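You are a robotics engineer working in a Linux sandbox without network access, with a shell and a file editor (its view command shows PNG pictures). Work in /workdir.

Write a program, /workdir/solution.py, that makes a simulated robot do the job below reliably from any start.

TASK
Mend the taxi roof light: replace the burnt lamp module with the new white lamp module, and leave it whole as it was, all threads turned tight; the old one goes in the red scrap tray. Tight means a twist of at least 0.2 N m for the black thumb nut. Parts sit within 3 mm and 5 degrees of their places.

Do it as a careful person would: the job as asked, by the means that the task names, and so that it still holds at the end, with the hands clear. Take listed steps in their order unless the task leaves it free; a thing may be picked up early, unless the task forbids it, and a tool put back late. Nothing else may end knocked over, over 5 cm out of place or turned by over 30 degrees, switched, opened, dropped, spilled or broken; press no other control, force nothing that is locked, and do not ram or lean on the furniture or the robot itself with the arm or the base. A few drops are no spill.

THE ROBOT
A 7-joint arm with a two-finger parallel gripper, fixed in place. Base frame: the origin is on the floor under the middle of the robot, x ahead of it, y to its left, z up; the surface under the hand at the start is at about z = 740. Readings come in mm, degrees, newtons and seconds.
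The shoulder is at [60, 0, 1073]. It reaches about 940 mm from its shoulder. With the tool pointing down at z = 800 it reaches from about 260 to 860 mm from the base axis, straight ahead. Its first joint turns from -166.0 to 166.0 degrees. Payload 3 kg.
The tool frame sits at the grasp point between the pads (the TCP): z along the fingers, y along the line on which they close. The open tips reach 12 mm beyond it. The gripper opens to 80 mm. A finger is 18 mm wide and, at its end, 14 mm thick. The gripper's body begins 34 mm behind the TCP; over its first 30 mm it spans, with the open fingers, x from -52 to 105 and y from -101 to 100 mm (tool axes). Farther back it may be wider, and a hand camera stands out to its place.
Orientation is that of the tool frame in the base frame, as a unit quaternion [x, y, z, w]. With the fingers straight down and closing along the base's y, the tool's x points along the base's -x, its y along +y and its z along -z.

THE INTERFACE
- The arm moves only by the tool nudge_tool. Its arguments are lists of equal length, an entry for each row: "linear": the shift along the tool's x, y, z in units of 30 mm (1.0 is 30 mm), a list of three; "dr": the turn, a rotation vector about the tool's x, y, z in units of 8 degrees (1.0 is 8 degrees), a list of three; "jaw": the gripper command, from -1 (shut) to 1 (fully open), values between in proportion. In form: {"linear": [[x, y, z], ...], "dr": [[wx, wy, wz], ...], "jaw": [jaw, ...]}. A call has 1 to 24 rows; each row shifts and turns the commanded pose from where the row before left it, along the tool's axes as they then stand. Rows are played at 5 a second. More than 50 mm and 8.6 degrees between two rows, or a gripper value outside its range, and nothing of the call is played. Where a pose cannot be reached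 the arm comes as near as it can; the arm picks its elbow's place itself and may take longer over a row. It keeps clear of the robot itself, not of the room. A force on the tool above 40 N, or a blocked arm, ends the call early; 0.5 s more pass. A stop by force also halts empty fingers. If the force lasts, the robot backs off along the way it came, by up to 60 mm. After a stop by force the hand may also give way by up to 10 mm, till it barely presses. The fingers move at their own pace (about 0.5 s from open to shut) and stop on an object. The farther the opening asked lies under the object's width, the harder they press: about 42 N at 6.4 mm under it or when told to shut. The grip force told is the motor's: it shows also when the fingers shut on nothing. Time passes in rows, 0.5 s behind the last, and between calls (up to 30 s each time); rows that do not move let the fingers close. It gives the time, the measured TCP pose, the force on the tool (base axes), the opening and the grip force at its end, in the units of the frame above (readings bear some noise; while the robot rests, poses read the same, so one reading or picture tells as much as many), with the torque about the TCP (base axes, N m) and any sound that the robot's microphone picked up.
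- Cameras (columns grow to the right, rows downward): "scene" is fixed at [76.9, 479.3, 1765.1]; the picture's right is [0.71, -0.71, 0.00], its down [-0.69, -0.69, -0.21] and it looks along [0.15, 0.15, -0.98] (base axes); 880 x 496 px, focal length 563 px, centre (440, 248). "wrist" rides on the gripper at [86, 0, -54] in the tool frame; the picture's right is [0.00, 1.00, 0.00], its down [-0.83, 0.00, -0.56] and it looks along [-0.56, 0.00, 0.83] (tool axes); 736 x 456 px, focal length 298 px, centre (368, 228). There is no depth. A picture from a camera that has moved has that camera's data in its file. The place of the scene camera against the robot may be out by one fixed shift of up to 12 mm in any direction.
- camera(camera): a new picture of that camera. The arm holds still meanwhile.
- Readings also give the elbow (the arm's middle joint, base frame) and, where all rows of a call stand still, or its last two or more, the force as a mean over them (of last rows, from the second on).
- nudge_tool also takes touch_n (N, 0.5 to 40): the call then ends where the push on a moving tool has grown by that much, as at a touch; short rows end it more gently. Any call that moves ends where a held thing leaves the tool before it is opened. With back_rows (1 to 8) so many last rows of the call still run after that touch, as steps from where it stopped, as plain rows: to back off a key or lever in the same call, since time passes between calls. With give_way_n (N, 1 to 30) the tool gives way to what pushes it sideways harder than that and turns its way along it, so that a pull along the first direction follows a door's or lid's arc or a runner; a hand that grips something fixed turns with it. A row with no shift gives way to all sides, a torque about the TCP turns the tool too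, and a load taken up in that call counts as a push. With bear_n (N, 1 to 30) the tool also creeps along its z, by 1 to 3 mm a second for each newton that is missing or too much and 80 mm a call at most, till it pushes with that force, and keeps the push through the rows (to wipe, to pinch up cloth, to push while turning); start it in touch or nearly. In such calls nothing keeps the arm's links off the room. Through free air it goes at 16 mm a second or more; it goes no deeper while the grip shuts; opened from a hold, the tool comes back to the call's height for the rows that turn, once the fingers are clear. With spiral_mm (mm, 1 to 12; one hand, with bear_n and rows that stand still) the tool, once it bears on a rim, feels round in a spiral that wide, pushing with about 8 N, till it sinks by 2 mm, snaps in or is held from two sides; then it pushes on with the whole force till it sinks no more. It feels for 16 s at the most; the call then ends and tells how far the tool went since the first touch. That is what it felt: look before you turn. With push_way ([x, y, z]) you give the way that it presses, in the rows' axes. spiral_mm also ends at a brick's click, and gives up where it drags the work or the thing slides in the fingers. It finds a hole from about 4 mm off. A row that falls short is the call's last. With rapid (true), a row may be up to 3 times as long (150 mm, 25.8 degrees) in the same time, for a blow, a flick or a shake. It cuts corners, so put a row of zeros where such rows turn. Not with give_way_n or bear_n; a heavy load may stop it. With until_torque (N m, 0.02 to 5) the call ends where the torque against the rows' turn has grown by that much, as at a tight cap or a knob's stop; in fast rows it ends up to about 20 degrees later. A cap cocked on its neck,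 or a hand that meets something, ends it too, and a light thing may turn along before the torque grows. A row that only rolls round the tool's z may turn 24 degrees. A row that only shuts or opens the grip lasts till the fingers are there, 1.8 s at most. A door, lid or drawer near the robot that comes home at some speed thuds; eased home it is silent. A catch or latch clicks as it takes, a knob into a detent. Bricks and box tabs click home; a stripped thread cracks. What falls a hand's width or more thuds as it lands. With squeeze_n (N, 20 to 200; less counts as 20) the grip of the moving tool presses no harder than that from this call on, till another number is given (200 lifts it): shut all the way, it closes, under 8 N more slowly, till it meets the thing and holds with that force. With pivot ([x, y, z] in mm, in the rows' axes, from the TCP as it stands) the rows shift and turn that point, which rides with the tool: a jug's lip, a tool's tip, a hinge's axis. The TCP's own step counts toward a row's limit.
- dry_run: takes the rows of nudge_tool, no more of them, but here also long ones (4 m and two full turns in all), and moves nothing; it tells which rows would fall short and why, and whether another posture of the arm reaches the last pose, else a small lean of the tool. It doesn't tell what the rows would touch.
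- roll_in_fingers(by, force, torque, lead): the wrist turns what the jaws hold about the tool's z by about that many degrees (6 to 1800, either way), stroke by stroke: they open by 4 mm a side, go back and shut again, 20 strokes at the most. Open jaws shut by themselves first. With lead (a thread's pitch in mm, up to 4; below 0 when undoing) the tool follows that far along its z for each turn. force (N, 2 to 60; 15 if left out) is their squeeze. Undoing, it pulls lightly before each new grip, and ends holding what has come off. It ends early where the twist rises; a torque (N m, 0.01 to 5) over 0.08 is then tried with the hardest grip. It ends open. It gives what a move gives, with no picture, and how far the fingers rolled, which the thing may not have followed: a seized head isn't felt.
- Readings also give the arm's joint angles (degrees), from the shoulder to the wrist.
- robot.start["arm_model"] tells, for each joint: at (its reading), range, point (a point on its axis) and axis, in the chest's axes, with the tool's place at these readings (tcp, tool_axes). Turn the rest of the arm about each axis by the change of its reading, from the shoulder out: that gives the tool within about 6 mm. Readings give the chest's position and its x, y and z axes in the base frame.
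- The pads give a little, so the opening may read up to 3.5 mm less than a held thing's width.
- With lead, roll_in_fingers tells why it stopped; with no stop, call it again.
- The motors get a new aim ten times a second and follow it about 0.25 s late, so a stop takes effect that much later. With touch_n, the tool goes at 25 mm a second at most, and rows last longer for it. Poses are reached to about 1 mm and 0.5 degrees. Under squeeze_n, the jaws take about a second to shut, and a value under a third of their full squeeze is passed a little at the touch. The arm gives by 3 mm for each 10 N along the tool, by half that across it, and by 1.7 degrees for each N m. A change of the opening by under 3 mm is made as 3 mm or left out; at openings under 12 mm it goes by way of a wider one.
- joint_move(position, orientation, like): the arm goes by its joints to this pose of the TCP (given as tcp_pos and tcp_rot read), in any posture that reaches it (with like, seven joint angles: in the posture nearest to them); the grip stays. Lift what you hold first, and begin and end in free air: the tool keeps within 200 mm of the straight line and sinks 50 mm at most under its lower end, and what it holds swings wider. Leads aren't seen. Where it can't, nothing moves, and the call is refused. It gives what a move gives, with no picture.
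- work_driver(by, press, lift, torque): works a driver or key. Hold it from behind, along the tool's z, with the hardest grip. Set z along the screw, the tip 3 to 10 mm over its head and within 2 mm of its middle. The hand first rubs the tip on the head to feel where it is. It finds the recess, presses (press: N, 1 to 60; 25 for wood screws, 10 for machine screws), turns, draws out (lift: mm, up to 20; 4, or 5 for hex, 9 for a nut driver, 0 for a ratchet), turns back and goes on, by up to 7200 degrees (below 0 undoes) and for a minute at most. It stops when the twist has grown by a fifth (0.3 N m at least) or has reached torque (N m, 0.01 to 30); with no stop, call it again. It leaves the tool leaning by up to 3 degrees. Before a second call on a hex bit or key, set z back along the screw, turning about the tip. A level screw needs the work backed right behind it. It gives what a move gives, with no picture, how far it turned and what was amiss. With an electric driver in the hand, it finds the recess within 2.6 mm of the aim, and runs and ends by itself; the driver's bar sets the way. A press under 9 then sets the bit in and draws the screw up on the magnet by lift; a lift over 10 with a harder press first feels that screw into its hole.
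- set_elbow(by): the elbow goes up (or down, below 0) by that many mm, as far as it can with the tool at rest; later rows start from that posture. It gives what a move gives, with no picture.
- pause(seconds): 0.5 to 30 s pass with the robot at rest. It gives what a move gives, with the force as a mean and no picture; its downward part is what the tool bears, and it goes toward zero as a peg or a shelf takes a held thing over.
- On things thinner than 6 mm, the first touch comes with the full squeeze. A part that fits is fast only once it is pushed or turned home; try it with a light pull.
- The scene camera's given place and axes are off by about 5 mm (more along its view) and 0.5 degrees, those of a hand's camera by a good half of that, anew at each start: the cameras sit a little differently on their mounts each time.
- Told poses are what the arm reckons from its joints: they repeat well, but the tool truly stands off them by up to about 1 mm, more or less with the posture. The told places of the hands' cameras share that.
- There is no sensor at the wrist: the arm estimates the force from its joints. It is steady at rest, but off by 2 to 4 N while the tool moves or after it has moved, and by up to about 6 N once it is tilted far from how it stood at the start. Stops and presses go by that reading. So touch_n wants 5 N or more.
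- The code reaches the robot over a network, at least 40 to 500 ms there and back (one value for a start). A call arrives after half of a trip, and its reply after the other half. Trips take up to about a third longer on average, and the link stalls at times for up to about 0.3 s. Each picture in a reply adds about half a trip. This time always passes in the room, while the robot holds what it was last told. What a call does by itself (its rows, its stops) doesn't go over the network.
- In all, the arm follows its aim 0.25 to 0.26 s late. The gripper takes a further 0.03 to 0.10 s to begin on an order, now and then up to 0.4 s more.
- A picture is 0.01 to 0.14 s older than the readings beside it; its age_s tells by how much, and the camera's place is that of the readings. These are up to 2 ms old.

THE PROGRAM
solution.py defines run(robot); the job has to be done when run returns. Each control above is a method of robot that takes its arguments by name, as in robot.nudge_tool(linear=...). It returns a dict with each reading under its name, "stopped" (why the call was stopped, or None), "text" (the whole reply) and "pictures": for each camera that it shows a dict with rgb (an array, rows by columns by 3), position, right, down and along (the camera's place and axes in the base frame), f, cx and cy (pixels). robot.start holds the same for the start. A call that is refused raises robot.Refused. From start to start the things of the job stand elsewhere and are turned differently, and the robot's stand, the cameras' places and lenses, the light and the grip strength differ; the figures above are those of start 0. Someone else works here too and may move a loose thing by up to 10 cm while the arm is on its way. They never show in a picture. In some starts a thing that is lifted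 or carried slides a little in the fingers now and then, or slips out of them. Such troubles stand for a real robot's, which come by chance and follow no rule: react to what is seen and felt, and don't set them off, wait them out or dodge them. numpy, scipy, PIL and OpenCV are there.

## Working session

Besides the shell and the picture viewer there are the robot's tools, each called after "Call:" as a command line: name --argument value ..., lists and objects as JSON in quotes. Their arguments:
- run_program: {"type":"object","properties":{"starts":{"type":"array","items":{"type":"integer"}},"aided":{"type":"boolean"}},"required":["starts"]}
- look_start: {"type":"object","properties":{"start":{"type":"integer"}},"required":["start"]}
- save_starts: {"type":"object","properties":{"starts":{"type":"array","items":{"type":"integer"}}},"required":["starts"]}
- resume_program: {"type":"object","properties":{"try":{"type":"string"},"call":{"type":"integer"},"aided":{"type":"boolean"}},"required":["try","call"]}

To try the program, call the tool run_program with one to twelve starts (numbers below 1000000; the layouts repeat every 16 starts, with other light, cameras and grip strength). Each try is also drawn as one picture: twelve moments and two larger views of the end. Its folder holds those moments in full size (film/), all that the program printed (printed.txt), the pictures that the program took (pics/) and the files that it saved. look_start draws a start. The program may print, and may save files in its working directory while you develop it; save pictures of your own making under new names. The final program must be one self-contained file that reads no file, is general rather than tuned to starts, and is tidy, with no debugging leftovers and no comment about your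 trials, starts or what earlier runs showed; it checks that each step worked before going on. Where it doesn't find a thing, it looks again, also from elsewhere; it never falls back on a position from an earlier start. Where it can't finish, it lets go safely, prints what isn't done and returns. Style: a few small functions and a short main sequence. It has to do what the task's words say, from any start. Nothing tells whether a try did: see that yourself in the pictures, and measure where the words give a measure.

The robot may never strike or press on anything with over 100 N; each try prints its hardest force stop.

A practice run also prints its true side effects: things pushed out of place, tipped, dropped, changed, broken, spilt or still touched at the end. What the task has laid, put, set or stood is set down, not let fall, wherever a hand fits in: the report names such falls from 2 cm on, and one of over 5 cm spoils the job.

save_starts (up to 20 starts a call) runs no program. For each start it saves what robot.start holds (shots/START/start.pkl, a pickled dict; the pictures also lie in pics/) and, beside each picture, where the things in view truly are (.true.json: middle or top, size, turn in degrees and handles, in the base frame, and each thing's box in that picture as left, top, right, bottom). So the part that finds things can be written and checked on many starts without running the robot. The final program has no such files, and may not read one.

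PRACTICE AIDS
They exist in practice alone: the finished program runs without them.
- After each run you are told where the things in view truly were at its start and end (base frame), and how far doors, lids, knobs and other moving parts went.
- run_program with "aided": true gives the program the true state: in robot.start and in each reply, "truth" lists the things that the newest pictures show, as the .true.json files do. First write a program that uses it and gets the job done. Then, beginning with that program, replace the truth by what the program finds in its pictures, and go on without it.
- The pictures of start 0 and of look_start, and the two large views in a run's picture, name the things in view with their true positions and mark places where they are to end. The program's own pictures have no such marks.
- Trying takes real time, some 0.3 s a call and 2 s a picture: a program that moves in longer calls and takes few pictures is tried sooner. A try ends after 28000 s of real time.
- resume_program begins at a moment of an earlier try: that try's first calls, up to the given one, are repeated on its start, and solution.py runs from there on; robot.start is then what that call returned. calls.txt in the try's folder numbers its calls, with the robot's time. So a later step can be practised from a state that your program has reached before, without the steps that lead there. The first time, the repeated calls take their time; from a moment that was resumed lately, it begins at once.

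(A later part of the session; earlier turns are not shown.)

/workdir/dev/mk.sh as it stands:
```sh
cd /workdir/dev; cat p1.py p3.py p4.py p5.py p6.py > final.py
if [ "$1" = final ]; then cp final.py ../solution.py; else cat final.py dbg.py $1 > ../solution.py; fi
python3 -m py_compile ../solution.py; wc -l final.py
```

```bash
cd /workdir/dev; cat p1.py p3.py; sh mk.sh
```

```text
"""Mend the taxi roof light: open it, swap the burnt lamp module, close it tight again.

Lengths are in mm and angles in degrees. Poses are 4x4 matrices in the robot's base frame;
a thing's origin is the middle of its foot, with x along its length.
"""
import itertools
from collections import namedtuple

import cv2
import numpy as np
from scipy import ndimage
from scipy.optimize import least_squares, minimize
from scipy.spatial import ConvexHull
from scipy.spatial.transform import Rotation

TABLE = 740.0
DECK = 14.0                      # top of the light's base plate
TAB = 5.0                        # thickness of the hood's tabs
RIM = 5.0                        # height of the sockets' rims
STUDS = (-138.0, 138.0)          # places along the base
SOCKETS = (-64.0, 0.0, 64.0)


class Trouble(Exception):
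    """A step of the job could not be done."""


# ---------------------------------------------------------------- poses

def pose(x=0.0, y=0.0, z=0.0, yaw=0.0, pitch=0.0, roll=0.0):
    matrix = np.eye(4)
    matrix[:3, :3] = Rotation.from_euler("ZYX", [yaw, pitch, roll], degrees=True).as_matrix()
    matrix[:3, 3] = x, y, z
    return matrix


def tool_pose(point, yaw, lean=0.0):
    """Fingers down, camera toward `yaw`; a positive lean raises the camera."""
    return pose(*point, yaw, -lean, 180.0)


def shifted(matrix, x=0.0, y=0.0, z=0.0):
    return pose(x, y, z) @ matrix


def on_table(matrix):
    return pose(*place_of(matrix)[:2], TABLE, yaw_of(matrix))


def apply(matrix, points):
    return np.asarray(points) @ matrix[:3, :3].T + matrix[:3, 3]


def local(matrix, points):
    return (np.asarray(points) - matrix[:3, 3]) @ matrix[:3, :3]


def place_of(matrix):
    return matrix[:3, 3]


def yaw_of(matrix):
    return np.degrees(np.arctan2(matrix[1, 0], matrix[0, 0]))


def tilt_of(matrix):
    return np.degrees(np.arccos(np.clip(matrix[2, 2], -1, 1)))


def turn_of(matrix):
    return Rotation.from_matrix(matrix[:3, :3]).as_rotvec(degrees=True)


def relative(a, b):
    """Pose b in the frame of pose a."""
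    return np.linalg.solve(a, b)


def apart(a, b):
    """Distance and angle between two poses."""
    step = relative(a, b)
    return np.linalg.norm(place_of(step)), np.linalg.norm(turn_of(step))


def wrap(angle, period=360.0):
    return (angle + period / 2) % period - period / 2


def aligned(matrix, yaw, period):
    """The same pose of a symmetric part, named so that its yaw is nearest to the given one."""
    return matrix @ pose(yaw=period * np.round((yaw - yaw_of(matrix)) / period))


# ---------------------------------------------------------------- shapes of the parts

def rectangle(length, width, z, x=0.0, y=0.0):
    return np.array([[x + i * length / 2, y + j * width / 2, z]
                     for i, j in ((1, 1), (-1, 1), (-1, -1), (1, -1), (1, 1))])


def circle(radius, z, x=0.0, sides=16):
    angles = np.radians(np.linspace(0, 360, sides + 1))
    return np.column_stack([x + radius * np.cos(angles), radius * np.sin(angles), z + 0 * angles])


def block(length, width, bottom, top, x=0.0, y=0.0, fillet=0.0):
    core = np.vstack([rectangle(length - 2 * fillet, width - 2 * fillet, z, x, y)
                      for z in (bottom + fillet, top - fillet)])
    ball = [np.array(d) / np.linalg.norm(d) for d in itertools.product((-1, 0, 1), repeat=3) if any(d)]
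    return np.vstack([core + fillet * d for d in ball])


def turned(profile, x=0.0, sides=16):
    return np.vstack([circle(radius, z, x, sides) for radius, z in profile])


def faces_of(solid):
    return np.unique(ConvexHull(solid).equations.round(5), axis=0)


def edges_of(solid):
    """Both ends of each edge of a convex solid, and the normals of the two faces that meet there."""
    hull = ConvexHull(solid)
    normals = hull.equations[:, :3]
    for face, neighbours in enumerate(hull.neighbors):
        for k, other in enumerate(neighbours):
            if other > face and normals[face] @ normals[other] < 0.999:
                yield *solid[np.delete(hull.simplices[face], k)], normals[face], normals[other]


def cloud(low, high, pitch=12.0):
    """Points on the bottom and the top of a box."""
    xs, ys = (np.linspace(a, b, int((b - a) / pitch) + 2) for a, b in zip(low[:2], high[:2]))
    return np.array(list(itertools.product(xs, ys, (low[2], high[2]))))


class Shape:
    """Convex solids, pegs of another colour and lines seen on them, and screens that may hide some of it."""

    def __init__(self, solids, pegs=(), lines=(), screens=(), spacing=2.0):
        self.solids = [faces_of(solid) for solid in [*solids, *pegs, *screens]]
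        self.boxes = [(solid.min(axis=0), solid.max(axis=0)) for solid in [*solids, *pegs, *screens]]
        self.cloud = np.vstack([cloud(*box) for box in self.boxes])
        self.corners = np.vstack(solids)[ConvexHull(np.vstack(solids)).vertices]
        self.middle = (self.corners.min(axis=0) + self.corners.max(axis=0)) / 2
        edges = [edge for solid in solids for edge in edges_of(solid)]
        edges += [(a, b, -left, -right) for peg in pegs for a, b, left, right in edges_of(peg)]
        edges += [(a, b, (0, 0, 1), (0, 0, -1)) for line in lines for a, b in zip(line, line[1:])]
        samples = []
        for a, b, left, right in edges:
            length = np.linalg.norm(b - a)
            count = int(np.ceil(length / spacing))
            samples += [(a + (b - a) * (k + 0.5) / count, (b - a) / length, left, right) for k in range(count)]
        self.points, self.tangents, self.left, self.right = np.array(samples).transpose(1, 0, 2)

    def hides(self, at, points, eye):
        """Which of the points the shape, standing at `at`, hides from `eye`."""
        points, eye = local(at, points), local(at, eye)
        hidden = np.zeros(len(points), bool)
        for faces in self.solids:
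            start = points @ faces[:, :3].T + faces[:, 3] + 0.05
            rate = (eye - points) @ faces[:, :3].T + 1e-9
            enter = np.where(rate < 0, -start / rate, 0).max(axis=1)
            leave = np.where(rate > 0, -start / rate, 1).min(axis=1)
            hidden |= enter < leave
        return hidden

    def outline(self, at, eye):
        """Which edge samples lie between a face turned to `eye` and one turned away."""
        sight = local(at, eye) - self.points
        return np.flatnonzero((sight * self.left).sum(axis=1) * (sight * self.right).sum(axis=1) < 0)

    def resting(self, turn):
        """The turned shape, set on its lowest corner."""
        corner = self.corners[apply(turn, self.corners)[:, 2].argmin()]
        return shifted(turn, *(corner * (1, 1, 0) - apply(turn, corner)))

    def distance(self, at, points):
        """About how near the nearest of the points is; never too much."""
        points, nearest = local(at, points), np.inf
        for box, faces in zip(self.boxes, self.solids):
            gaps = np.linalg.norm(points - points.clip(*box), axis=1)
            near = gaps < 20
            gaps[near] = np.maximum(gaps[near], (points[near] @ faces[:, :3].T + faces[:, 3]).max(axis=1))
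            nearest = min(nearest, gaps.min())
        return nearest


def finger(side):
    """A solid that encloses one finger, in the tool frame with the jaws shut."""
    return np.vstack([rectangle(width, thick, z, y=side * thick / 2)
                      for width, thick, z in ((19, 15, 12), (21, 19, -8), (24, 29, -34))])


def holder(x, end):
    """The outer rim of one of the two brackets of a module's socket."""
    return np.array([[x + end * along, across, DECK + RIM]
                     for along, across in ((14, -12.4), (26.4, -12.4), (26.4, 12.4), (14, 12.4))])


def base_shape(filled):
    """The light's base with modules in the given sockets."""
    return Shape([block(320, 70, 0, DECK, fillet=3)], [turned([(3, DECK), (3, 30.7), (1.7, 32)], x) for x in STUDS],
                 [holder(x, end) for x in SOCKETS for end in (-1, 1)],
                 [block(47, 19, DECK, DECK + 16, x) for x in filled], spacing=3)


BASE = base_shape(SOCKETS)
HOOD = Shape([np.vstack([rectangle(210, 57.6, 0), rectangle(209.4, 38, 70)]), block(312, 36, 0, TAB)],
             lines=[circle(3.6, TAB, x) for x in STUDS], spacing=3)
NUT = Shape([turned([(14, 6), (14, 17)], sides=10), turned([(6, 0), (6, 6)])], lines=[circle(3, 17)])
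MODULE = Shape([block(46.2, 18.2, 0, 15.1, fillet=1.5)], [turned([(5, 15.1), (3.8, 16.6)], x) for x in (-14, 0, 14)])
TRAY = Shape([np.vstack([turned([(10, 0), (10, 35)]) + corner for corner in rectangle(87, 117, 0)])], spacing=4)
FINGERS = {side: Shape([finger(side)], spacing=10) for side in (-1, 1)}
HAND = np.vstack([cloud((-32, -103, -100), (32, 103, -34)),       # the gripper's body,
                  cloud((-52, -45, -64), (-32, 45, -44)),
                  cloud((-75, -45, -130), (-32, 45, -64)),        # its rear housing
                  cloud((32, -25, -100), (112, 25, -49))])        # and the camera


# ---------------------------------------------------------------- seeing

LYING = (10, 10, 0, 10, 0, 0)                 # freedom of a part that lies flat (see fit)

Match = namedtuple("Match", "view points normals edges found lengthwise")


def colours_of(image):
    """Masks of the colours that matter, judged against the table's tan to be rid of the colour cast."""
    red, green, blue = image.transpose(2, 0, 1)
    tan = (green > 0.76 * red) & (green < 0.98 * red) & (blue > 0.45 * red) & (green - blue > 0.14 * red) & (red > 70)
    red, green, blue = (image / np.median(image[tan] if tan.any() else image[0], axis=0)).transpose(2, 0, 1)
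    return {"table": (abs(green - red) < 0.1 * red) & (blue > 0.78 * green) & (blue < 1.11 * green) & (green > 0.4),
            "white": (blue > 1.14 * green) & (green > 0.9 * red) & (green > 0.8),
            "dark": (blue > 0.95 * green) & (green > 0.78 * red) & (green < 0.55),
            "yellow": (blue < np.where(green > 1.2, 0.9, 0.62) * green) & (green > 0.8 * red) & (green > 0.25),
            "red": (green < 0.68 * red) & (red > 0.3)}


def blobs(mask):
    """The convex outline of each patch of a mask, and the share of it that the patch fills."""
    closed = cv2.morphologyEx(mask.astype(np.uint8), cv2.MORPH_CLOSE, np.ones((3, 3)))
    for contour in cv2.findContours(closed, cv2.RETR_EXTERNAL, cv2.CHAIN_APPROX_SIMPLE)[0]:
        if cv2.contourArea(contour) > 30:
            hull = cv2.convexHull(contour).astype(np.float32)
            yield hull, cv2.contourArea(contour) / cv2.contourArea(hull)


def large_patches(mask, share):
    """The patches of a mask that have at least that share of the largest one's area, without specks."""
    patches = ndimage.label(ndimage.binary_opening(ndimage.median_filter(mask, 5), iterations=3))[0]
    sizes = np.bincount(patches[patches > 0], minlength=2)
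    return sizes[patches] >= max(share * sizes.max(), 1)


def overlap(a, b):
    both = cv2.intersectConvexConvex(a, b)[0]
    return both / max(cv2.contourArea(a) + cv2.contourArea(b) - both, 1.0)


class View:
    """A picture with its camera, and the shapes (with their poses) that may hide something in it."""

    def __init__(self, picture, mount, screens):
        self.image = cv2.GaussianBlur(picture["rgb"].astype(np.float32), (0, 0), 0.7) + 1
        self.colours = colours_of(self.image)
        self.told = np.eye(4)
        self.told[:3] = np.column_stack([picture[key] for key in ("right", "down", "along", "position")])
        self.camera = self.told @ mount
        self.focal, self.centre = picture["f"], np.array([picture["cx"], picture["cy"]]) - 0.5
        self.screens = screens

    def project(self, points):
        seen = local(self.camera, points)
        return self.centre + self.focal * seen[..., :2] / np.maximum(seen[..., 2:], 1.0)

    def at_height(self, pixel, z):
        ray = self.camera[:3, :3] @ [*(pixel - self.centre) / self.focal, 1]
        return place_of(self.camera) + ray * (z - self.camera[2, 3]) / min(ray[2], -0.01)

    def inside(self, pixels, border=4):
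        return ((pixels > border) & (pixels < np.array(self.image.shape[1::-1]) - border)).all(axis=-1)

    def sees(self, points, screens):
        seen = self.inside(self.project(points))
        for screen, at in screens.values():
            seen[seen] = ~screen.hides(at, points[seen], place_of(self.camera))
        return seen

    def sample(self, mask, points):
        pixels = np.moveaxis(self.project(points)[..., ::-1], -1, 0)
        return ndimage.map_coordinates(mask, pixels, order=0)

    def hull(self, shape, at):
        return cv2.convexHull(self.project(apply(at, shape.corners)).astype(np.float32))


def match_edges(view, part, placed, search):
    """Pair each visible outline sample with a strong picture edge near it, best one where the part's colour ends."""
    shape, at = placed[part]
    shown = shape.outline(at, place_of(view.camera))
    shown = shown[view.sees(apply(at, shape.points[shown]), {**view.screens, **placed})]
    points = apply(at, shape.points[shown])
    pixels = view.project(points)
    along, outward = (view.project(points + 0.1 * way[shown] @ at[:3, :3].T) - pixels
                      for way in (shape.tangents, shape.left + shape.right))
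    normals = along[:, ::-1] * (1, -1) / (np.linalg.norm(along, axis=1, keepdims=True) + 1e-9)
    normals[(normals * outward).sum(axis=1) < 0] *= -1
    steps = np.arange(-search - 2, search + 2.1, 0.5)
    grid = (pixels[:, None] + steps[:, None] * normals[:, None]).T[::-1]
    *rgb, own = (ndimage.map_coordinates(layer, grid, float, order=1, mode="nearest").T
                 for layer in (*view.image.transpose(2, 0, 1), view.colours[part.colour]))
    slope = 2 * np.linalg.norm(np.gradient(rgb, axis=2), axis=0)
    before, here, after = slope[:, 3:-5], slope[:, 4:-4], slope[:, 5:-3]
    peaks = (here >= before) & (here > after) & (here > 4)
    fitting = 0.2 + outward.any(axis=1, keepdims=True) * own[:, :-8] * (1 - 0.7 * own[:, 8:])
    best = (peaks * fitting * np.sqrt(here) * np.exp(-(steps[4:-4] / search) ** 2)).argmax(axis=1)
    pick = np.arange(len(points)), best
    offset = steps[4:-4][best] + 0.25 * (after - before)[pick] / np.maximum((2 * here - before - after)[pick], 1e-3)
    return Match(view, points, normals, pixels + offset[:, None] * normals, peaks[pick], abs(shape.tangents[shown, 0]) > 0.9)


def fit(part, guess, views, freedom, searches=(8, 5, 3, 2), riders=(), mount_freedom=None):
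    """Refine a pose till the part's outline, and that of its riders, lies on the pictures' edges.

    `freedom` is the expected error in x, y, z, yaw, pitch and roll; with `mount_freedom` the camera's
    seat on its mount is fitted too. Returns the pose and the share of the outline that was confirmed."""
    def posed(change):
        if mount_freedom:
            for view, camera in zip(views, cameras):
                view.camera = camera @ pose(*change[6:] * mount_freedom)
        return guess @ pose(*change[:6] * freedom)

    def misses(change):
        move = posed(change) @ np.linalg.inv(at)
        return np.concatenate([((m.view.project(apply(move, m.points)) - m.edges) * m.normals).sum(axis=1) for m in matches])

    cameras = [view.camera for view in views]
    change = np.zeros(12 if mount_freedom else 6)
    for search in searches:
        at = posed(change)
        placed = {part: (part.shape, at), **{rider: (rider.shape, at @ rider.offset) for rider in riders}}
        matches = [match_edges(view, member, placed, search) for view in views for member in placed]
        found = np.concatenate([m.found for m in matches])
        for _ in range(3):
            weights = found / np.hypot(1, 4 * misses(change) / search)
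            change = least_squares(lambda c: np.concatenate([weights * misses(c), c]), change, method="lm").x
    confirmed, lengthwise = found & (abs(misses(change)) < 1.2), np.concatenate([m.lengthwise for m in matches])
    return posed(change), np.mean([confirmed[kind].mean() for kind in (lengthwise, ~lengthwise) if kind.sum() > 10] or 0)


def best_fit(part, views, freedom, others, riders=()):
    """Fit from where the part is thought to be and, unless that is convincing, from other starts around there."""
    fits = []
    for start in (pose(), *others):
        fits.append(fit(part, part.at @ start, views, freedom, (16, 10, 6, 3, 2), riders))
        if fits[-1][1] > 0.88:
            break
    return max(fits, key=lambda result: result[1])


def sightings(view, part, foot):
    """Poses, with the foot at that height, in which the part covers a patch of its colour; each with a score."""
    for hull, filled in blobs(view.colours[part.colour]):
        def unlike(numbers):
            return 1 - overlap(hull, view.hull(part.shape, pose(*numbers[:2], foot, numbers[2])))

        x, y, _ = view.at_height(np.array(cv2.minAreaRect(hull)[0]), foot + part.shape.middle[2])
        guess = min(([x, y, yaw] for yaw in range(0, part.period, 12)), key=unlike)
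        if filled > 0.6 and unlike(guess) < 0.55 and np.hypot(x, y) < 1000:
            options = {"initial_simplex": guess + 5 * np.eye(4, 3), "xatol": 0.3, "fatol": 1}
            best = minimize(unlike, guess, method="Nelder-Mead", options=options)
            if best.fun < 0.3:
                at, share = fit(part, pose(*best.x[:2], foot, best.x[2]), [view], LYING, (4, 3, 2))
                yield share - 2 * best.fun, at
1313 final.py
```

Call:
run_program --starts '[47,48,35,41,38,40,43,49,50,52,53,58]' --aided true

```text
start 47: the program ran to its end; ended at 1129 s after 671 calls; force stops 0; side effects: none; picture: runs/018_start47/film.png
truly, at the start (base frame, mm): roof light base middle [682.0, 231.0, 756.0], turned -94.0 degrees; yellow taxi hood middle [682.0, 231.0, 789.0], turned -94.0 degrees; white lamp module middle [768.0, 206.0, 747.0], turned 73.0 degrees; black thumb nut middle [690.0, 369.0, 767.0], turned -94.0 degrees; black thumb nut middle [673.0, 94.0, 767.0], turned -94.0 degrees; red scrap tray top [685.0, -89.0, 744.0], turned -91.0 degrees; red scrap tray middle [685.0, -89.0, 757.0], turned -91.0 degrees; red arrow face middle [712.0, -305.0, 758.0], turned 0.0 degrees
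truly, at the end (base frame, mm): roof light base middle [682.0, 232.0, 756.0], turned -93.0 degrees; yellow taxi hood middle [682.0, 231.0, 789.0], turned -94.0 degrees; black thumb nut middle [690.0, 369.0, 767.0], turned 25.0 degrees; black thumb nut middle [674.0, 94.0, 767.0], turned -46.0 degrees; burnt lamp module middle [686.0, -90.0, 751.0], turned 179.0 degrees; red scrap tray top [685.0, -89.0, 744.0], turned -91.0 degrees; red scrap tray middle [685.0, -89.0, 757.0], turned -91.0 degrees
The light is mended.

start 48: the program ran to its end; ended at 766 s after 329 calls; force stops 0; side effects: none; picture: runs/018_start48/film.png
truly, at the start (base frame, mm): roof light base middle [207.0, 703.0, 756.0], turned -93.0 degrees; yellow taxi hood middle [207.0, 703.0, 789.0], turned -93.0 degrees; white lamp module middle [1.0, 820.0, 747.0], turned -173.0 degrees; black thumb nut middle [214.0, 841.0, 767.0], turned -93.0 degrees; black thumb nut middle [201.0, 565.0, 767.0], turned -93.0 degrees; red scrap tray top [488.0, 562.0, 744.0], turned -37.0 degrees; red scrap tray middle [488.0, 562.0, 757.0], turned -37.0 degrees
truly, at the end (base frame, mm): roof light base middle [192.0, 612.0, 756.0], turned -84.0 degrees; yellow taxi hood middle [390.0, 443.0, 775.0], turned -61.0 degrees; white lamp module middle [185.0, 675.0, 762.0], turned -84.0 degrees; white lamp module middle [1.0, 820.0, 747.0], turned -173.0 degrees; white lamp module middle [198.0, 548.0, 762.0], turned -84.0 degrees; black thumb nut middle [44.0, 751.0, 748.0], turned 37.0 degrees; black thumb nut middle [284.0, 420.0, 748.0], turned 22.0 degrees; burnt lamp module middle [192.0, 612.0, 762.0], turned -84.0 degrees; red scrap tray top [519.0, 570.0, 744.0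], turned -35.0 degrees; red scrap tray middle [519.0, 570.0, 757.0], turned -35.0 degrees; red arrow face middle [578.0, 359.0, 758.0], turned 45.0 degrees
remove_hood: the hood slipped out of the fingers
remove_hood: the jaws did not get hold of the hood
remove_hood: the jaws did not get hold of the hood
remove_hood: the arm was stopped on its way
remove_hood: the hood slipped out of the fingers
Not done: remove hood, find burnt, scrap burnt, fit new, refit hood, refit nut, refit nut, return light, withdraw

start 35: the program ran to its end; ended at 4416 s after 2761 calls; force stops 0; side effects: none; picture: runs/018_start35/film.png
truly, at the start (base frame, mm): roof light base middle [295.0, 689.0, 756.0], turned -93.0 degrees; yellow taxi hood middle [295.0, 689.0, 789.0], turned -93.0 degrees; white lamp module middle [124.0, 806.0, 747.0], turned 110.0 degrees; black thumb nut middle [302.0, 827.0, 767.0], turned -93.0 degrees; black thumb nut middle [289.0, 551.0, 767.0], turned -93.0 degrees; red scrap tray top [441.0, 524.0, 744.0], turned -44.0 degrees
truly, at the end (base frame, mm): roof light base middle [273.0, 600.0, 756.0], turned -85.0 degrees; yellow taxi hood middle [273.0, 599.0, 789.0], turned -85.0 degrees; burnt lamp module middle [441.0, 523.0, 751.0], turned -44.0 degrees; red scrap tray top [441.0, 525.0, 744.0], turned -44.0 degrees; red scrap tray middle [441.0, 525.0, 757.0], turned -44.0 degrees; roof light leaflet middle [552.0, 886.0, 873.0], turned -45.0 degrees
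refit_nut: a nut does not come off its stud
refit_nut: a nut does not come off its stud
refit_nut: a nut does not come off its stud
refit_nut: a nut does not come off its stud
refit_nut: a nut does not come off its stud
Not done: refit nut, refit nut, return light, withdraw

start 41: the program ran to its end; ended at 1430 s after 735 calls; force stops 0; side effects: none; picture: runs/018_start41/film.png
truly, at the start (base frame, mm): roof light base middle [400.0, 602.0, 756.0], turned -91.0 degrees; yellow taxi hood middle [400.0, 602.0, 789.0], turned -91.0 degrees; white lamp module middle [263.0, 811.0, 747.0], turned -75.0 degrees; black thumb nut middle [403.0, 740.0, 767.0], turned -91.0 degrees; black thumb nut middle [397.0, 464.0, 767.0], turned -91.0 degrees; red scrap tray top [510.0, 328.0, 744.0], turned -37.0 degrees
truly, at the end (base frame, mm): roof light base middle [400.0, 602.0, 756.0], turned -91.0 degrees; yellow taxi hood middle [400.0, 602.0, 789.0], turned -91.0 degrees; black thumb nut middle [403.0, 740.0, 767.0], turned -41.0 degrees; black thumb nut middle [397.0, 464.0, 767.0], turned -40.0 degrees; burnt lamp module middle [513.0, 329.0, 751.0], turned -128.0 degrees; red scrap tray top [510.0, 328.0, 744.0], turned -37.0 degrees; red scrap tray middle [510.0, 328.0, 757.0], turned -37.0 degrees
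The light is mended.

start 38: the program ran to its end; ended at 1307 s after 687 calls; force stops 0; side effects: none; picture: runs/018_start38/film.png
truly, at the start (base frame, mm): roof light base middle [234.0, 590.0, 756.0], turned 5.0 degrees; yellow taxi hood middle [234.0, 590.0, 789.0], turned 5.0 degrees; white lamp module middle [147.0, 758.0, 747.0], turned -75.0 degrees; black thumb nut middle [97.0, 579.0, 767.0], turned 5.0 degrees; black thumb nut middle [372.0, 601.0, 767.0], turned 5.0 degrees; red scrap tray top [527.0, 387.0, 744.0], turned -15.0 degrees
truly, at the end (base frame, mm): roof light base middle [235.0, 590.0, 756.0], turned 4.0 degrees; yellow taxi hood middle [235.0, 590.0, 789.0], turned 4.0 degrees; black thumb nut middle [97.0, 580.0, 767.0], turned 126.0 degrees; black thumb nut middle [372.0, 601.0, 767.0], turned -160.0 degrees; burnt lamp module middle [527.0, 386.0, 751.0], turned -105.0 degrees; red scrap tray top [528.0, 387.0, 744.0], turned -15.0 degrees
remove_hood: the hood slipped out of the fingers
The light is mended.

start 40: the program ran to its end; ended at 1173 s after 613 calls; force stops 0; side effects: none; picture: runs/018_start40/film.png
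truly, at the start (base frame, mm): roof light base middle [342.0, 631.0, 756.0], turned -83.0 degrees; yellow taxi hood middle [342.0, 631.0, 789.0], turned -83.0 degrees; white lamp module middle [100.0, 646.0, 747.0], turned -127.0 degrees; black thumb nut middle [327.0, 768.0, 767.0], turned -83.0 degrees; black thumb nut middle [358.0, 494.0, 767.0], turned -83.0 degrees; red scrap tray top [566.0, 496.0, 744.0], turned -36.0 degrees
truly, at the end (base frame, mm): roof light base middle [343.0, 631.0, 756.0], turned -83.0 degrees; yellow taxi hood middle [343.0, 631.0, 789.0], turned -83.0 degrees; black thumb nut middle [327.0, 768.0, 767.0], turned 5.0 degrees; black thumb nut middle [358.0, 494.0, 767.0], turned -102.0 degrees; burnt lamp module middle [564.0, 497.0, 751.0], turned -126.0 degrees; red scrap tray top [566.0, 496.0, 744.0], turned -36.0 degrees
The light is mended.

start 43: the program ran to its end; ended at 1289 s after 620 calls; force stops 0; side effects: none; picture: runs/018_start43/film.png
truly, at the start (base frame, mm): roof light base middle [104.0, 574.0, 756.0], turned -50.0 degrees; yellow taxi hood middle [104.0, 574.0, 789.0], turned -50.0 degrees; white lamp module middle [242.0, 559.0, 747.0], turned -18.0 degrees; black thumb nut middle [15.0, 679.0, 767.0], turned -50.0 degrees; black thumb nut middle [194.0, 469.0, 767.0], turned -50.0 degrees; red scrap tray top [405.0, 460.0, 744.0], turned 19.0 degrees
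truly, at the end (base frame, mm): roof light base middle [104.0, 572.0, 756.0], turned -50.0 degrees; yellow taxi hood middle [104.0, 573.0, 789.0], turned -50.0 degrees; black thumb nut middle [15.0, 678.0, 767.0], turned -36.0 degrees; black thumb nut middle [194.0, 467.0, 767.0], turned 37.0 degrees; burnt lamp module middle [407.0, 460.0, 751.0], turned -70.0 degrees; red scrap tray top [405.0, 460.0, 744.0], turned 19.0 degrees; red scrap tray middle [405.0, 460.0, 757.0], turned 19.0 degrees
The light is mended.

start 49: the program ran to its end; ended at 1150 s after 633 calls; force stops 0; side effects: none; picture: runs/018_start49/film.png
truly, at the start (base frame, mm): roof light base middle [290.0, 710.0, 756.0], turned -19.0 degrees; yellow taxi hood middle [290.0, 710.0, 789.0], turned -19.0 degrees; white lamp module middle [69.0, 694.0, 747.0], turned 173.0 degrees; black thumb nut middle [159.0, 756.0, 767.0], turned -19.0 degrees; black thumb nut middle [420.0, 664.0, 767.0], turned -19.0 degrees; red scrap tray top [567.0, 582.0, 744.0], turned -72.0 degrees
truly, at the end (base frame, mm): roof light base middle [289.0, 709.0, 756.0], turned -19.0 degrees; yellow taxi hood middle [289.0, 710.0, 789.0], turned -19.0 degrees; black thumb nut middle [159.0, 755.0, 767.0], turned 141.0 degrees; black thumb nut middle [420.0, 663.0, 767.0], turned -144.0 degrees; burnt lamp module middle [568.0, 581.0, 751.0], turned -72.0 degrees; red scrap tray top [567.0, 582.0, 744.0], turned -72.0 degrees
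fit_new: the new module is no longer where it was
fit_new: the new module could not be measured
The light is mended.

start 50: the program ran to its end; ended at 1329 s after 662 calls; force stops 0; side effects: none; picture: runs/018_start50/film.png
truly, at the start (base frame, mm): roof light base middle [168.0, 688.0, 756.0], turned 9.0 degrees; yellow taxi hood middle [168.0, 688.0, 789.0], turned 9.0 degrees; white lamp module middle [79.0, 823.0, 747.0], turned 55.0 degrees; black thumb nut middle [31.0, 666.0, 767.0], turned 9.0 degrees; black thumb nut middle [304.0, 710.0, 767.0], turned 9.0 degrees; red scrap tray top [455.0, 541.0, 744.0], turned 170.0 degrees; red arrow face middle [578.0, 288.0, 758.0], turned 45.0 degrees; red scrap tray middle [455.0, 541.0, 757.0], turned 170.0 degrees
truly, at the end (base frame, mm): roof light base middle [168.0, 688.0, 756.0], turned 10.0 degrees; yellow taxi hood middle [167.0, 689.0, 789.0], turned 10.0 degrees; black thumb nut middle [32.0, 665.0, 767.0], turned 25.0 degrees; black thumb nut middle [304.0, 711.0, 767.0], turned 98.0 degrees; burnt lamp module middle [456.0, 540.0, 751.0], turned -100.0 degrees; red scrap tray top [455.0, 541.0, 744.0], turned 170.0 degrees
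The light is mended.

start 52: the program ran to its end; ended at 1188 s after 680 calls; force stops 0; side effects: none; picture: runs/018_start52/film.png
truly, at the start (base frame, mm): roof light base middle [269.0, 692.0, 756.0], turned -42.0 degrees; yellow taxi hood middle [269.0, 692.0, 789.0], turned -42.0 degrees; white lamp module middle [202.0, 605.0, 747.0], turned -54.0 degrees; black thumb nut middle [167.0, 784.0, 767.0], turned -42.0 degrees; black thumb nut middle [371.0, 599.0, 767.0], turned -42.0 degrees; red scrap tray top [528.0, 515.0, 744.0], turned -117.0 degrees
truly, at the end (base frame, mm): roof light base middle [269.0, 691.0, 756.0], turned -42.0 degrees; yellow taxi hood middle [269.0, 692.0, 789.0], turned -42.0 degrees; black thumb nut middle [167.0, 785.0, 767.0], turned -25.0 degrees; black thumb nut middle [371.0, 598.0, 767.0], turned -24.0 degrees; burnt lamp module middle [530.0, 514.0, 751.0], turned -117.0 degrees; red scrap tray top [528.0, 515.0, 744.0], turned -117.0 degrees
The light is mended.

start 53: the program ran to its end; ended at 1203 s after 831 calls; force stops 3, the hardest at 40 N; side effects: none; picture: runs/018_start53/film.png
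truly, at the start (base frame, mm): roof light base middle [337.0, 616.0, 756.0], turned -30.0 degrees; yellow taxi hood middle [337.0, 616.0, 789.0], turned -30.0 degrees; white lamp module middle [66.0, 595.0, 747.0], turned -33.0 degrees; black thumb nut middle [217.0, 685.0, 767.0], turned -30.0 degrees; black thumb nut middle [457.0, 548.0, 767.0], turned -30.0 degrees; red scrap tray top [472.0, 330.0, 744.0], turned 63.0 degrees; red scrap tray middle [472.0, 330.0, 757.0], turned 63.0 degrees; red arrow face middle [684.0, 111.0, 758.0], turned 45.0 degrees
truly, at the end (base frame, mm): roof light base middle [318.0, 612.0, 756.0], turned -30.0 degrees; yellow taxi hood middle [311.0, 543.0, 775.0], turned -30.0 degrees; white lamp module middle [263.0, 644.0, 762.0], turned -30.0 degrees; white lamp module middle [210.0, 360.0, 747.0], turned -30.0 degrees; white lamp module middle [374.0, 580.0, 762.0], turned -30.0 degrees; black thumb nut middle [91.0, 509.0, 748.0], turned 78.0 degrees; black thumb nut middle [480.0, 464.0, 748.0], turned 150.0 degrees; burnt lamp module middle [471.0, 330.0, 751.0], turned -117.0 degrees; red scrap tray top [472.0, 330.0, 744.0], turned 63.0 degrees; red scrap tray middle [472.0, 330.0, 757.0], turned 63.0 degrees
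fit_new: the new module did not go into its place
fit_new: the new module did not go into its place
fit_new: the new module did not go into its place
fit_new: the new module did not go into its place
fit_new: the new module did not go into its place
Not done: fit new, refit hood, refit nut, refit nut, return light, withdraw

start 58: the program ran to its end; ended at 1488 s after 688 calls; force stops 0; side effects: none; picture: runs/018_start58/film.png
truly, at the start (base frame, mm): roof light base middle [235.0, 703.0, 756.0], turned -50.0 degrees; yellow taxi hood middle [235.0, 703.0, 789.0], turned -50.0 degrees; white lamp module middle [64.0, 659.0, 747.0], turned -114.0 degrees; black thumb nut middle [147.0, 809.0, 767.0], turned -50.0 degrees; black thumb nut middle [324.0, 597.0, 767.0], turned -50.0 degrees; red scrap tray top [521.0, 602.0, 744.0], turned -76.0 degrees; red scrap tray middle [521.0, 602.0, 757.0], turned -76.0 degrees; red arrow face middle [613.0, 323.0, 758.0], turned 45.0 degrees
truly, at the end (base frame, mm): roof light base middle [235.0, 704.0, 756.0], turned -50.0 degrees; yellow taxi hood middle [235.0, 704.0, 789.0], turned -50.0 degrees; black thumb nut middle [147.0, 809.0, 767.0], turned 3.0 degrees; black thumb nut middle [324.0, 598.0, 767.0], turned 41.0 degrees; burnt lamp module middle [522.0, 604.0, 751.0], turned -76.0 degrees; red scrap tray top [521.0, 602.0, 744.0], turned -76.0 degrees
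refit_hood: the hood could not be lifted
The light is mended.
```

```bash
cd /workdir/runs; grep -n "remove_hood" 018_start48/log.txt | head -2; awk '/remove_hood/{f=1} f' 018_start48/log.txt | cut -c1-220 | head -150
```

```text
97: 180  420.5  remove_hood
 180  420.5  remove_hood
 180  420.5   review
 184  423.9   measure light's base
 189  429.2     fit light's base 0.98 d [0.11 0.21 0.   0.19 0.   0.  ] v [187, 189] truth-est [-0.2 -0.6  9. ] 0.4 tilt 0
 193  432.5   confirm light's base
 193  432.5    fit light's base 1.00 d [-0.61 -0.2  -0.15 -0.06  0.    0.  ] v [193] truth-est [ 0.  -1.2  9.2] 0.5 tilt 0
 199  438.3   shut hood 46
 200  440.1    = shut  [203.2, 613.3, 805.2] F [-1.3, 1.1, -0.5] w 46.0 43.7 cpu0
 200  440.1   lift hood
 201  441.7    = lift  [202.8, 613.2, 830.2] F [-0.3, 2.6, -3.9] w 46.0 44.2 cpu0
 201  441.7   park hood
 201  441.7    free_spot hood  [0. 0. 0. 0. 0. 0.]
 201  441.7     = free_spot [345.   615.   740.   -84.51   0.     0.  ] [202.8, 613.2, 830.2] F [-0.3, 2.6, -3.9] w 46.0 44.2 cpu3
 203  447.2      * nudge_tool {'stopped': 'stopped in row 5: the held thing left the tool; the commanded pose is now the measured one'} [264.4, 614.9, 835.3] F [1.3, 1.6, -1.4] w 0.0
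 203  447.2    !! park Trouble('the hood slipped out of the fingers')
 203  447.2  let_go
 205  449.7  recover
 205  449.7   find_fallen hood
 220  487.2    FALLEN hood [281. 619. 763.] tilt 98 truth (array([-1.,  0.,  1.]), 98)
 220  487.2   stand_up hood
 224  503.2    confirm hood
 224  503.2     fit hood 0.97 d [-0.87  0.22 -0.13 -0.13  0.    0.  ] v [224] truth-est [-0.3 -0.8  0.8] -0.0 tilt 98
 230  509.3    shut hood 69.50
 231  510.7     !! shut Trouble('the jaws did not get hold of the hood')
 231  510.7  let_go
 233  513.2  recover
 233  513.2   find_fallen hood
 248  550.1    FALLEN hood [280. 619. 764.] tilt 100 truth (array([ 0., -0., -0.]), 98)
 248  550.1   stand_up hood
 252  567.1    confirm hood
 252  567.1     fit hood 0.82 d [-0.03  0.24  0.05 -0.06  0.    0.  ] v [252] truth-est [ 0.  -0.3  0.2] -0.3 tilt 98
 258  572.9    shut hood 69.50
 259  573.8     = shut  [283.5, 619.1, 784.2] F [-0.4, 0.8, -0.1] w 70.2 44.6 cpu0
 259  573.8    lift hood
 260  575.4     = lift  [283.4, 619.3, 809.3] F [-1.1, 1.5, -3.6] w 70.2 44.3 cpu0
 260  575.4    park hood [  0.    10.29  22.06   0.     0.   -50.  ]
 260  575.4     free_spot hood  [  0.    10.29  22.06   0.     0.   -50.  ]
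 260  575.4      = free_spot [390.  450.  740.  -74.9   0.    0. ] [283.4, 619.3, 809.3] F [-1.1, 1.5, -3.6] w 70.2 44.3 cpu18
 262  598.3     lower hood [399.93 452.68 762.06 -74.9    0.   -50.  ]
 267  603.3      = lower 1.81 [413.6, 455.2, 802.1] F [1.8, 0.0, 13.7] w 69.4 41.4 cpu0
 267  603.3     release hood [399.93 452.68 762.06 -74.9    0.   -50.  ] 
 270  611.2   find_fallen hood
 285  650.1    FALLEN hood [413. 457. 763.] tilt 98 truth (array([-0., -1.,  1.]), 98)
 285  650.1   stand_up hood
 289  667.9    confirm hood
 289  667.9     fit hood 0.97 d [-0.74  0.01 -0.26 -0.13  0.    0.  ] v [289] truth-est [ 0.4 -1.4  0.9] -0.4 tilt 98
 295  674.0    shut hood 69.50
 296  675.4     !! shut Trouble('the jaws did not get hold of the hood')
 296  675.4  let_go
 298  677.9  recover
 298  677.9   find_fallen hood
 313  718.2    FALLEN hood [412. 458. 764.] tilt 98 truth (array([-0.,  0.,  0.]), 98)
 313  718.2   stand_up hood
 317  736.1    confirm hood
 317  736.1     fit hood 0.98 d [-1.5   0.57 -0.41 -0.18  0.   -0.  ] v [317] truth-est [ 0.8 -1.   1. ] -0.4 tilt 98
 323  742.1    shut hood 69.50
 324  743.6     = shut  [415.0, 459.0, 784.3] F [0.0, 1.0, -0.1] w 69.4 42.6 cpu0
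 324  743.6    lift hood
 325  745.1     = lift  [414.1, 459.1, 808.9] F [0.8, 1.4, -3.7] w 69.4 42.5 cpu0
 325  745.1    park hood [  0.    10.29  22.06   0.     0.   -50.  ]
 325  745.1     free_spot hood  [  0.    10.29  22.06   0.     0.   -50.  ]
 325  745.1      = free_spot [390.  450.  740.  -73.6   0.    0. ] [414.1, 459.1, 808.9] F [0.8, 1.4, -3.7] w 69.4 42.5 cpu16
 326  761.9       * nudge_tool {'stopped': 'stopped in row 3: the held thing left the tool; the commanded pose is now the measured one'} [414.5, 459.1, 841.0] F [0.6, 0.3, -3.0] w 19.9
 326  761.9     !! park Trouble('the arm was stopped on its way')
 326  761.9  let_go
 327  763.4   !! let_go Trouble('the hood slipped out of the fingers')
 327  763.4  let_go
 329  765.9  cpu 144.440444168
```

```bash
cd /workdir/runs; awk '/refit_nut/{f=1} f' 018_start35/log.txt | cut -c1-220 | grep -v "shut\|firm_stroke" | head -80
```

```text
 336  643.6  refit_nut thumb nut
 336  643.6   measure light's base
 341  648.5     fit light's base 0.95 d [ 0.47  0.3   0.   -0.06  0.    0.  ] v [339, 341] truth-est [-0.6  0.3  9. ] -0.2 tilt 0
 341  648.5    fit light's base 0.97 d [0.01 0.01 0.   0.   0.   0.  ] v [339] truth-est [-0.6  0.3  9. ] -0.2 tilt 0
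 341  648.5   pick thumb nut
 341  648.5    measure thumb nut -66.76
 344  652.0      fit thumb nut 1.00 d [ 0.33 -0.63  0.    2.92  0.    0.  ] v [344] truth-est [ 0.4 -0.5 -0.5] 17.8 tilt 0
 348  654.8    confirm thumb nut
 348  654.8     fit thumb nut 1.00 d [ 0.24 -0.23 -0.09  0.15  0.    0.  ] v [348] truth-est [ 0.6 -0.1 -0.4] 17.7 tilt 0
 355  662.2    lift thumb nut
 356  663.8     = lift  [149.6, 734.6, 781.8] F [-1.6, -0.4, -3.4] w 26.9 39.5 cpu0
 356  663.8   insert thumb nut
 359  667.4    confirm light's base
 359  667.4     fit light's base 1.00 d [-0.13 -0.39 -0.17 -0.1   0.    0.  ] v [359] truth-est [-0.2  0.2  9.2] -0.1 tilt 0
 359  667.4    check_hold thumb nut 
 359  667.4      fit thumb nut 0.87 d [-1.02 -0.08 -0.52  0.17  0.53  0.  ] v [359] truth-est [-0.2 -0.8  0.3] 18.0 tilt 0
 359  667.4      fit thumb nut 0.87 d [-1.12 -0.07  2.42  0.17  0.62  0.  ] v [359] truth-est [-0.2 -0.9  0.4] 18.0 tilt 0
 359  667.4      fit thumb nut 0.43 d [-5.24  0.6   0.1  14.45 -7.71  0.  ] v [359] truth-est [-0.1 -6.2  6.8] 3.6 tilt 0
 359  667.4      fit thumb nut 0.63 d [ 3.61  0.17 -2.05 -1.96 -3.26 -0.  ] v [359] truth-est [-0.8  3.2 -2.1] -15.9 tilt 0
 359  667.4      fit thumb nut 0.89 d [ 2.73 -0.08 -0.65  0.16  0.74  0.  ] v [359] truth-est [-0.2 -1.   0.4] 18.0 tilt 0
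 359  667.4     = check_hold True [263.8, 736.1, 822.2] F [-2.2, -1.3, -3.3] w 26.9 40.5 cpu0
 359  667.4    lower thumb nut [263.06 736.12 765.   -84.78   0.     0.  ] 7
 364  674.5       * nudge_tool {'stopped': "stopped in row 10: the force on the tool changed by as much as was asked; the commanded pose now lies on the row's line, as far along as the tool got"} [264.5, 736.1, 789.5] F 
 364  674.5     = lower 6.34 [264.5, 736.1, 789.5] F [-1.5, 0.6, 2.6] w 26.9 39.4 cpu0
 366  675.7    confirm light's base
 366  675.7     fit light's base 1.00 d [-0.03 -0.43 -0.09 -0.08  0.    0.  ] v [366] truth-est [-0.2  0.3  9.1] -0.1 tilt 0
 366  675.7    check_hold thumb nut 
 366  675.7      fit thumb nut 0.89 d [ 0.53 -0.02  0.12  0.27 -0.15 -0.  ] v [366] truth-est [ 0.  -0.5  0.3] 17.8 tilt 1
 366  675.7     = check_hold True [264.5, 735.2, 823.2] F [-3.0, 0.6, -1.8] w 26.9 40.0 cpu0
 366  675.7    lower thumb nut [263.06 736.12 765.   -84.78   0.     0.  ] 7
 371  682.6     = lower -0.44 [263.2, 736.4, 782.6] F [-1.2, 1.8, 5.0] w 26.9 39.8 cpu0
 371  682.6   release thumb nut [263.06 736.12 765.   -84.78   0.     0.  ] light's base
 373  685.6   measure light's base
 378  689.8     fit light's base 0.97 d [ 0.34 -0.02  0.   -0.07  0.    0.  ] v [376, 378] truth-est [ 0.4 -0.3  9. ] -0.2 tilt 0
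 378  689.8    fit light's base 1.00 d [-0.13 -0.01  0.    0.    0.    0.  ] v [376] truth-est [ 0.4 -0.5  9. ] -0.2 tilt 0
 382  694.4   confirm light's base
 382  694.4    fit light's base 0.99 d [ 0.2   0.15  0.07 -0.14  0.    0.  ] v [382] truth-est [ 0.2 -0.3  8.9] -0.0 tilt 0
 388  700.8   spin thumb nut -6.00
 418  831.7   tighten thumb nut
 431  842.9       twist 0.03 0.01 0.16 0.29 0.15 0.11 0.36 0.42 0.51 0.47 | 26.5 26.5 26.5 26.5 26.5 26.5 26.5 26.5 26.5 26.9 |
 444  854.5       twist 0.55 0.52 0.41 0.28 0.13 -0.05 -0.05 0.33 0.44 0.67 | 26.5 26.9 26.9 26.9 26.9 26.1 26.1 26.1 26.1 26.1 |
 457  866.2       twist 0.63 0.57 0.57 0.35 0.44 0.34 0.29 0.06 0.24 0.45 | 26.1 26.1 26.5 26.9 26.9 26.9 26.5 26.1 26.1 26.1 |
 470  878.4       twist 0.35 0.67 0.47 0.45 0.31 0.15 0.26 0.15 0.07 0.29 | 25.7 25.7 26.1 26.5 26.5 26.5 26.5 26.1 25.7 25.7 |
 483  890.4       twist 0.35 0.72 0.65 0.56 0.42 0.32 0.1 0.14 0.04 0.27 | 26.1 26.1 26.5 26.5 26.9 26.9 26.9 26.5 26.1 26.1 |
 496  902.0       twist 0.15 0.41 0.48 0.42 0.33 0.2 0.23 0.15 0.0 0.27 | 26.1 26.1 26.1 26.5 26.9 26.9 26.9 26.5 26.1 26.1 |
 509  913.9       twist 0.03 0.35 0.7 0.5 0.48 0.44 0.18 0.15 0.1 0.0 | 26.1 26.1 26.1 26.5 26.9 26.9 26.9 26.9 26.5 26.1 |
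 522  925.9       twist 0.1 0.44 0.79 0.69 0.58 0.5 0.38 0.13 0.18 0.05 | 26.1 26.1 26.1 26.5 26.9 26.9 26.9 26.9 26.5 26.1 |
 535  937.9       twist 0.1 0.25 0.58 0.59 0.42 0.4 0.33 0.1 0.02 -0.12 | 26.1 26.1 26.1 26.5 26.5 26.9 26.9 26.9 26.5 26.1 |
 548  949.6       twist 0.12 0.2 0.47 0.46 0.43 0.32 0.24 0.2 0.15 0.08 | 26.5 26.1 26.1 26.1 26.5 26.9 26.9 26.9 26.5 26.1 |
 561  961.4       twist 0.16 0.08 0.44 0.68 0.57 0.52 0.19 0.23 0.24 0.07 | 26.5 26.1 26.1 26.1 26.5 26.9 26.9 26.9 26.9 26.5 |
 574  973.4       twist 0.09 -0.18 0.12 0.57 0.36 0.47 0.34 0.37 0.24 0.05 | 26.5 26.1 26.1 26.1 26.5 26.9 26.9 26.9 26.9 26.5 |
 587  985.5       twist 0.12 0.08 0.18 0.62 0.44 0.47 0.47 0.37 0.26 0.19 | 26.5 26.1 26.1 26.1 26.5 26.5 26.9 26.9 26.9 26.5 |
 600  997.1       twist 0.16 0.16 0.06 0.41 0.59 0.56 0.51 0.35 0.26 0.21 | 26.9 26.5 26.1 26.1 26.1 26.5 26.9 26.9 26.9 26.9 |
 613 1008.8       twist 0.21 0.16 -0.07 0.3 0.6 0.58 0.36 0.33 0.27 0.2 | 26.5 26.1 26.1 25.7 25.7 26.1 26.5 26.5 26.5 26.5 |
 626 1020.6       twist 0.35 0.26 0.1 0.16 0.52 0.53 0.47 0.35 0.32 0.15 | 26.9 26.5 26.1 26.1 26.1 26.5 26.5 26.9 26.9 26.9 |
 639 1032.8       twist 0.34 0.22 0.12 0.1 0.51 0.66 0.37 0.45 0.37 0.29 | 26.9 26.9 26.1 26.1 26.1 26.1 26.5 26.9 26.9 26.9 |
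 652 1044.4       twist 0.36 0.25 -0.02 -0.03 0.31 0.57 0.43 0.45 0.36 0.29 | 26.9 26.9 26.5 26.1 26.1 26.1 26.5 26.9 26.9 26.9 |
 665 1056.2       twist 0.32 0.24 0.12 -0.2 0.34 0.55 0.64 0.33 0.39 0.32 | 26.9 26.9 26.5 26.1 26.1 26.1 26.5 26.9 26.9 26.9 |
 678 1068.0       twist 0.32 0.22 0.2 0.1 0.18 0.54 0.66 0.59 0.49 0.35 | 26.9 26.9 26.5 26.1 26.1 26.1 26.1 26.5 26.9 26.9 |
 691 1079.7       twist 0.17 0.13 0.14 0.09 0.05 0.35 0.58 0.47 0.37 0.34 | 26.9 26.9 26.9 26.5 26.1 26.1 26.1 26.5 26.9 26.9 |
 704 1091.5       twist 0.36 0.32 0.12 0.1 0.04 0.4 0.64 0.65 0.59 0.48 | 26.9 26.9 26.9 26.5 26.1 26.1 26.1 26.5 26.9 26.9 |
 717 1103.8       twist 0.43 0.48 0.36 0.26 0.02 0.28 0.53 0.68 0.52 0.45 | 26.9 26.9 26.9 26.5 26.1 26.1 26.1 26.5 26.5 26.9 |
 730 1115.5       twist 0.43 0.39 0.28 0.21 0.08 0.23 0.58 0.64 0.61 0.38 | 26.9 26.9 26.9 26.9 26.1 26.1 26.1 26.1 26.5 26.9 |
 730 1115.5    = tighten False [263.3, 736.3, 780.4] F [-0.9, -2.7, 0.2] w 33.9 0.0 cpu1
 730 1115.5   remove_nut thumb nut
 730 1115.5    review
 734 1118.5    measure light's base
 739 1124.4      fit light's base 0.98 d [-0.42 -0.8   0.   -0.19  0.    0.  ] v [737, 739] truth-est [0.2 0.2 9. ] 0.0 tilt 0
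 739 1124.4     fit light's base 0.97 d [0.07 0.01 0.   0.   0.   0.  ] v [737] truth-est [0.2 0.3 9. ] 0.0 tilt 0
 743 1130.7    confirm light's base
 743 1130.7     fit light's base 1.00 d [-0.3  -0.42 -0.14 -0.14  0.    0.  ] v [743] truth-est [ 0.7 -0.   9.1] 0.2 tilt 0
 749 1137.8    spin thumb nut 6.00
 779 1269.5    spin thumb nut 0.40
 781 1278.5    comes_off thumb nut
 786 1284.6     = comes_off False [262.3, 736.4, 781.4] F [0.3, -0.6, -2.3] w 33.1 0.1 cpu0
 786 1284.6    spin thumb nut 0.40
 788 1294.5    comes_off thumb nut
 793 1301.0     = comes_off False [262.9, 735.8, 780.4] F [0.2, -1.3, -2.6] w 33.1 0.1 cpu0
 793 1301.0    spin thumb nut 0.40
 795 1311.5    comes_off thumb nut
```

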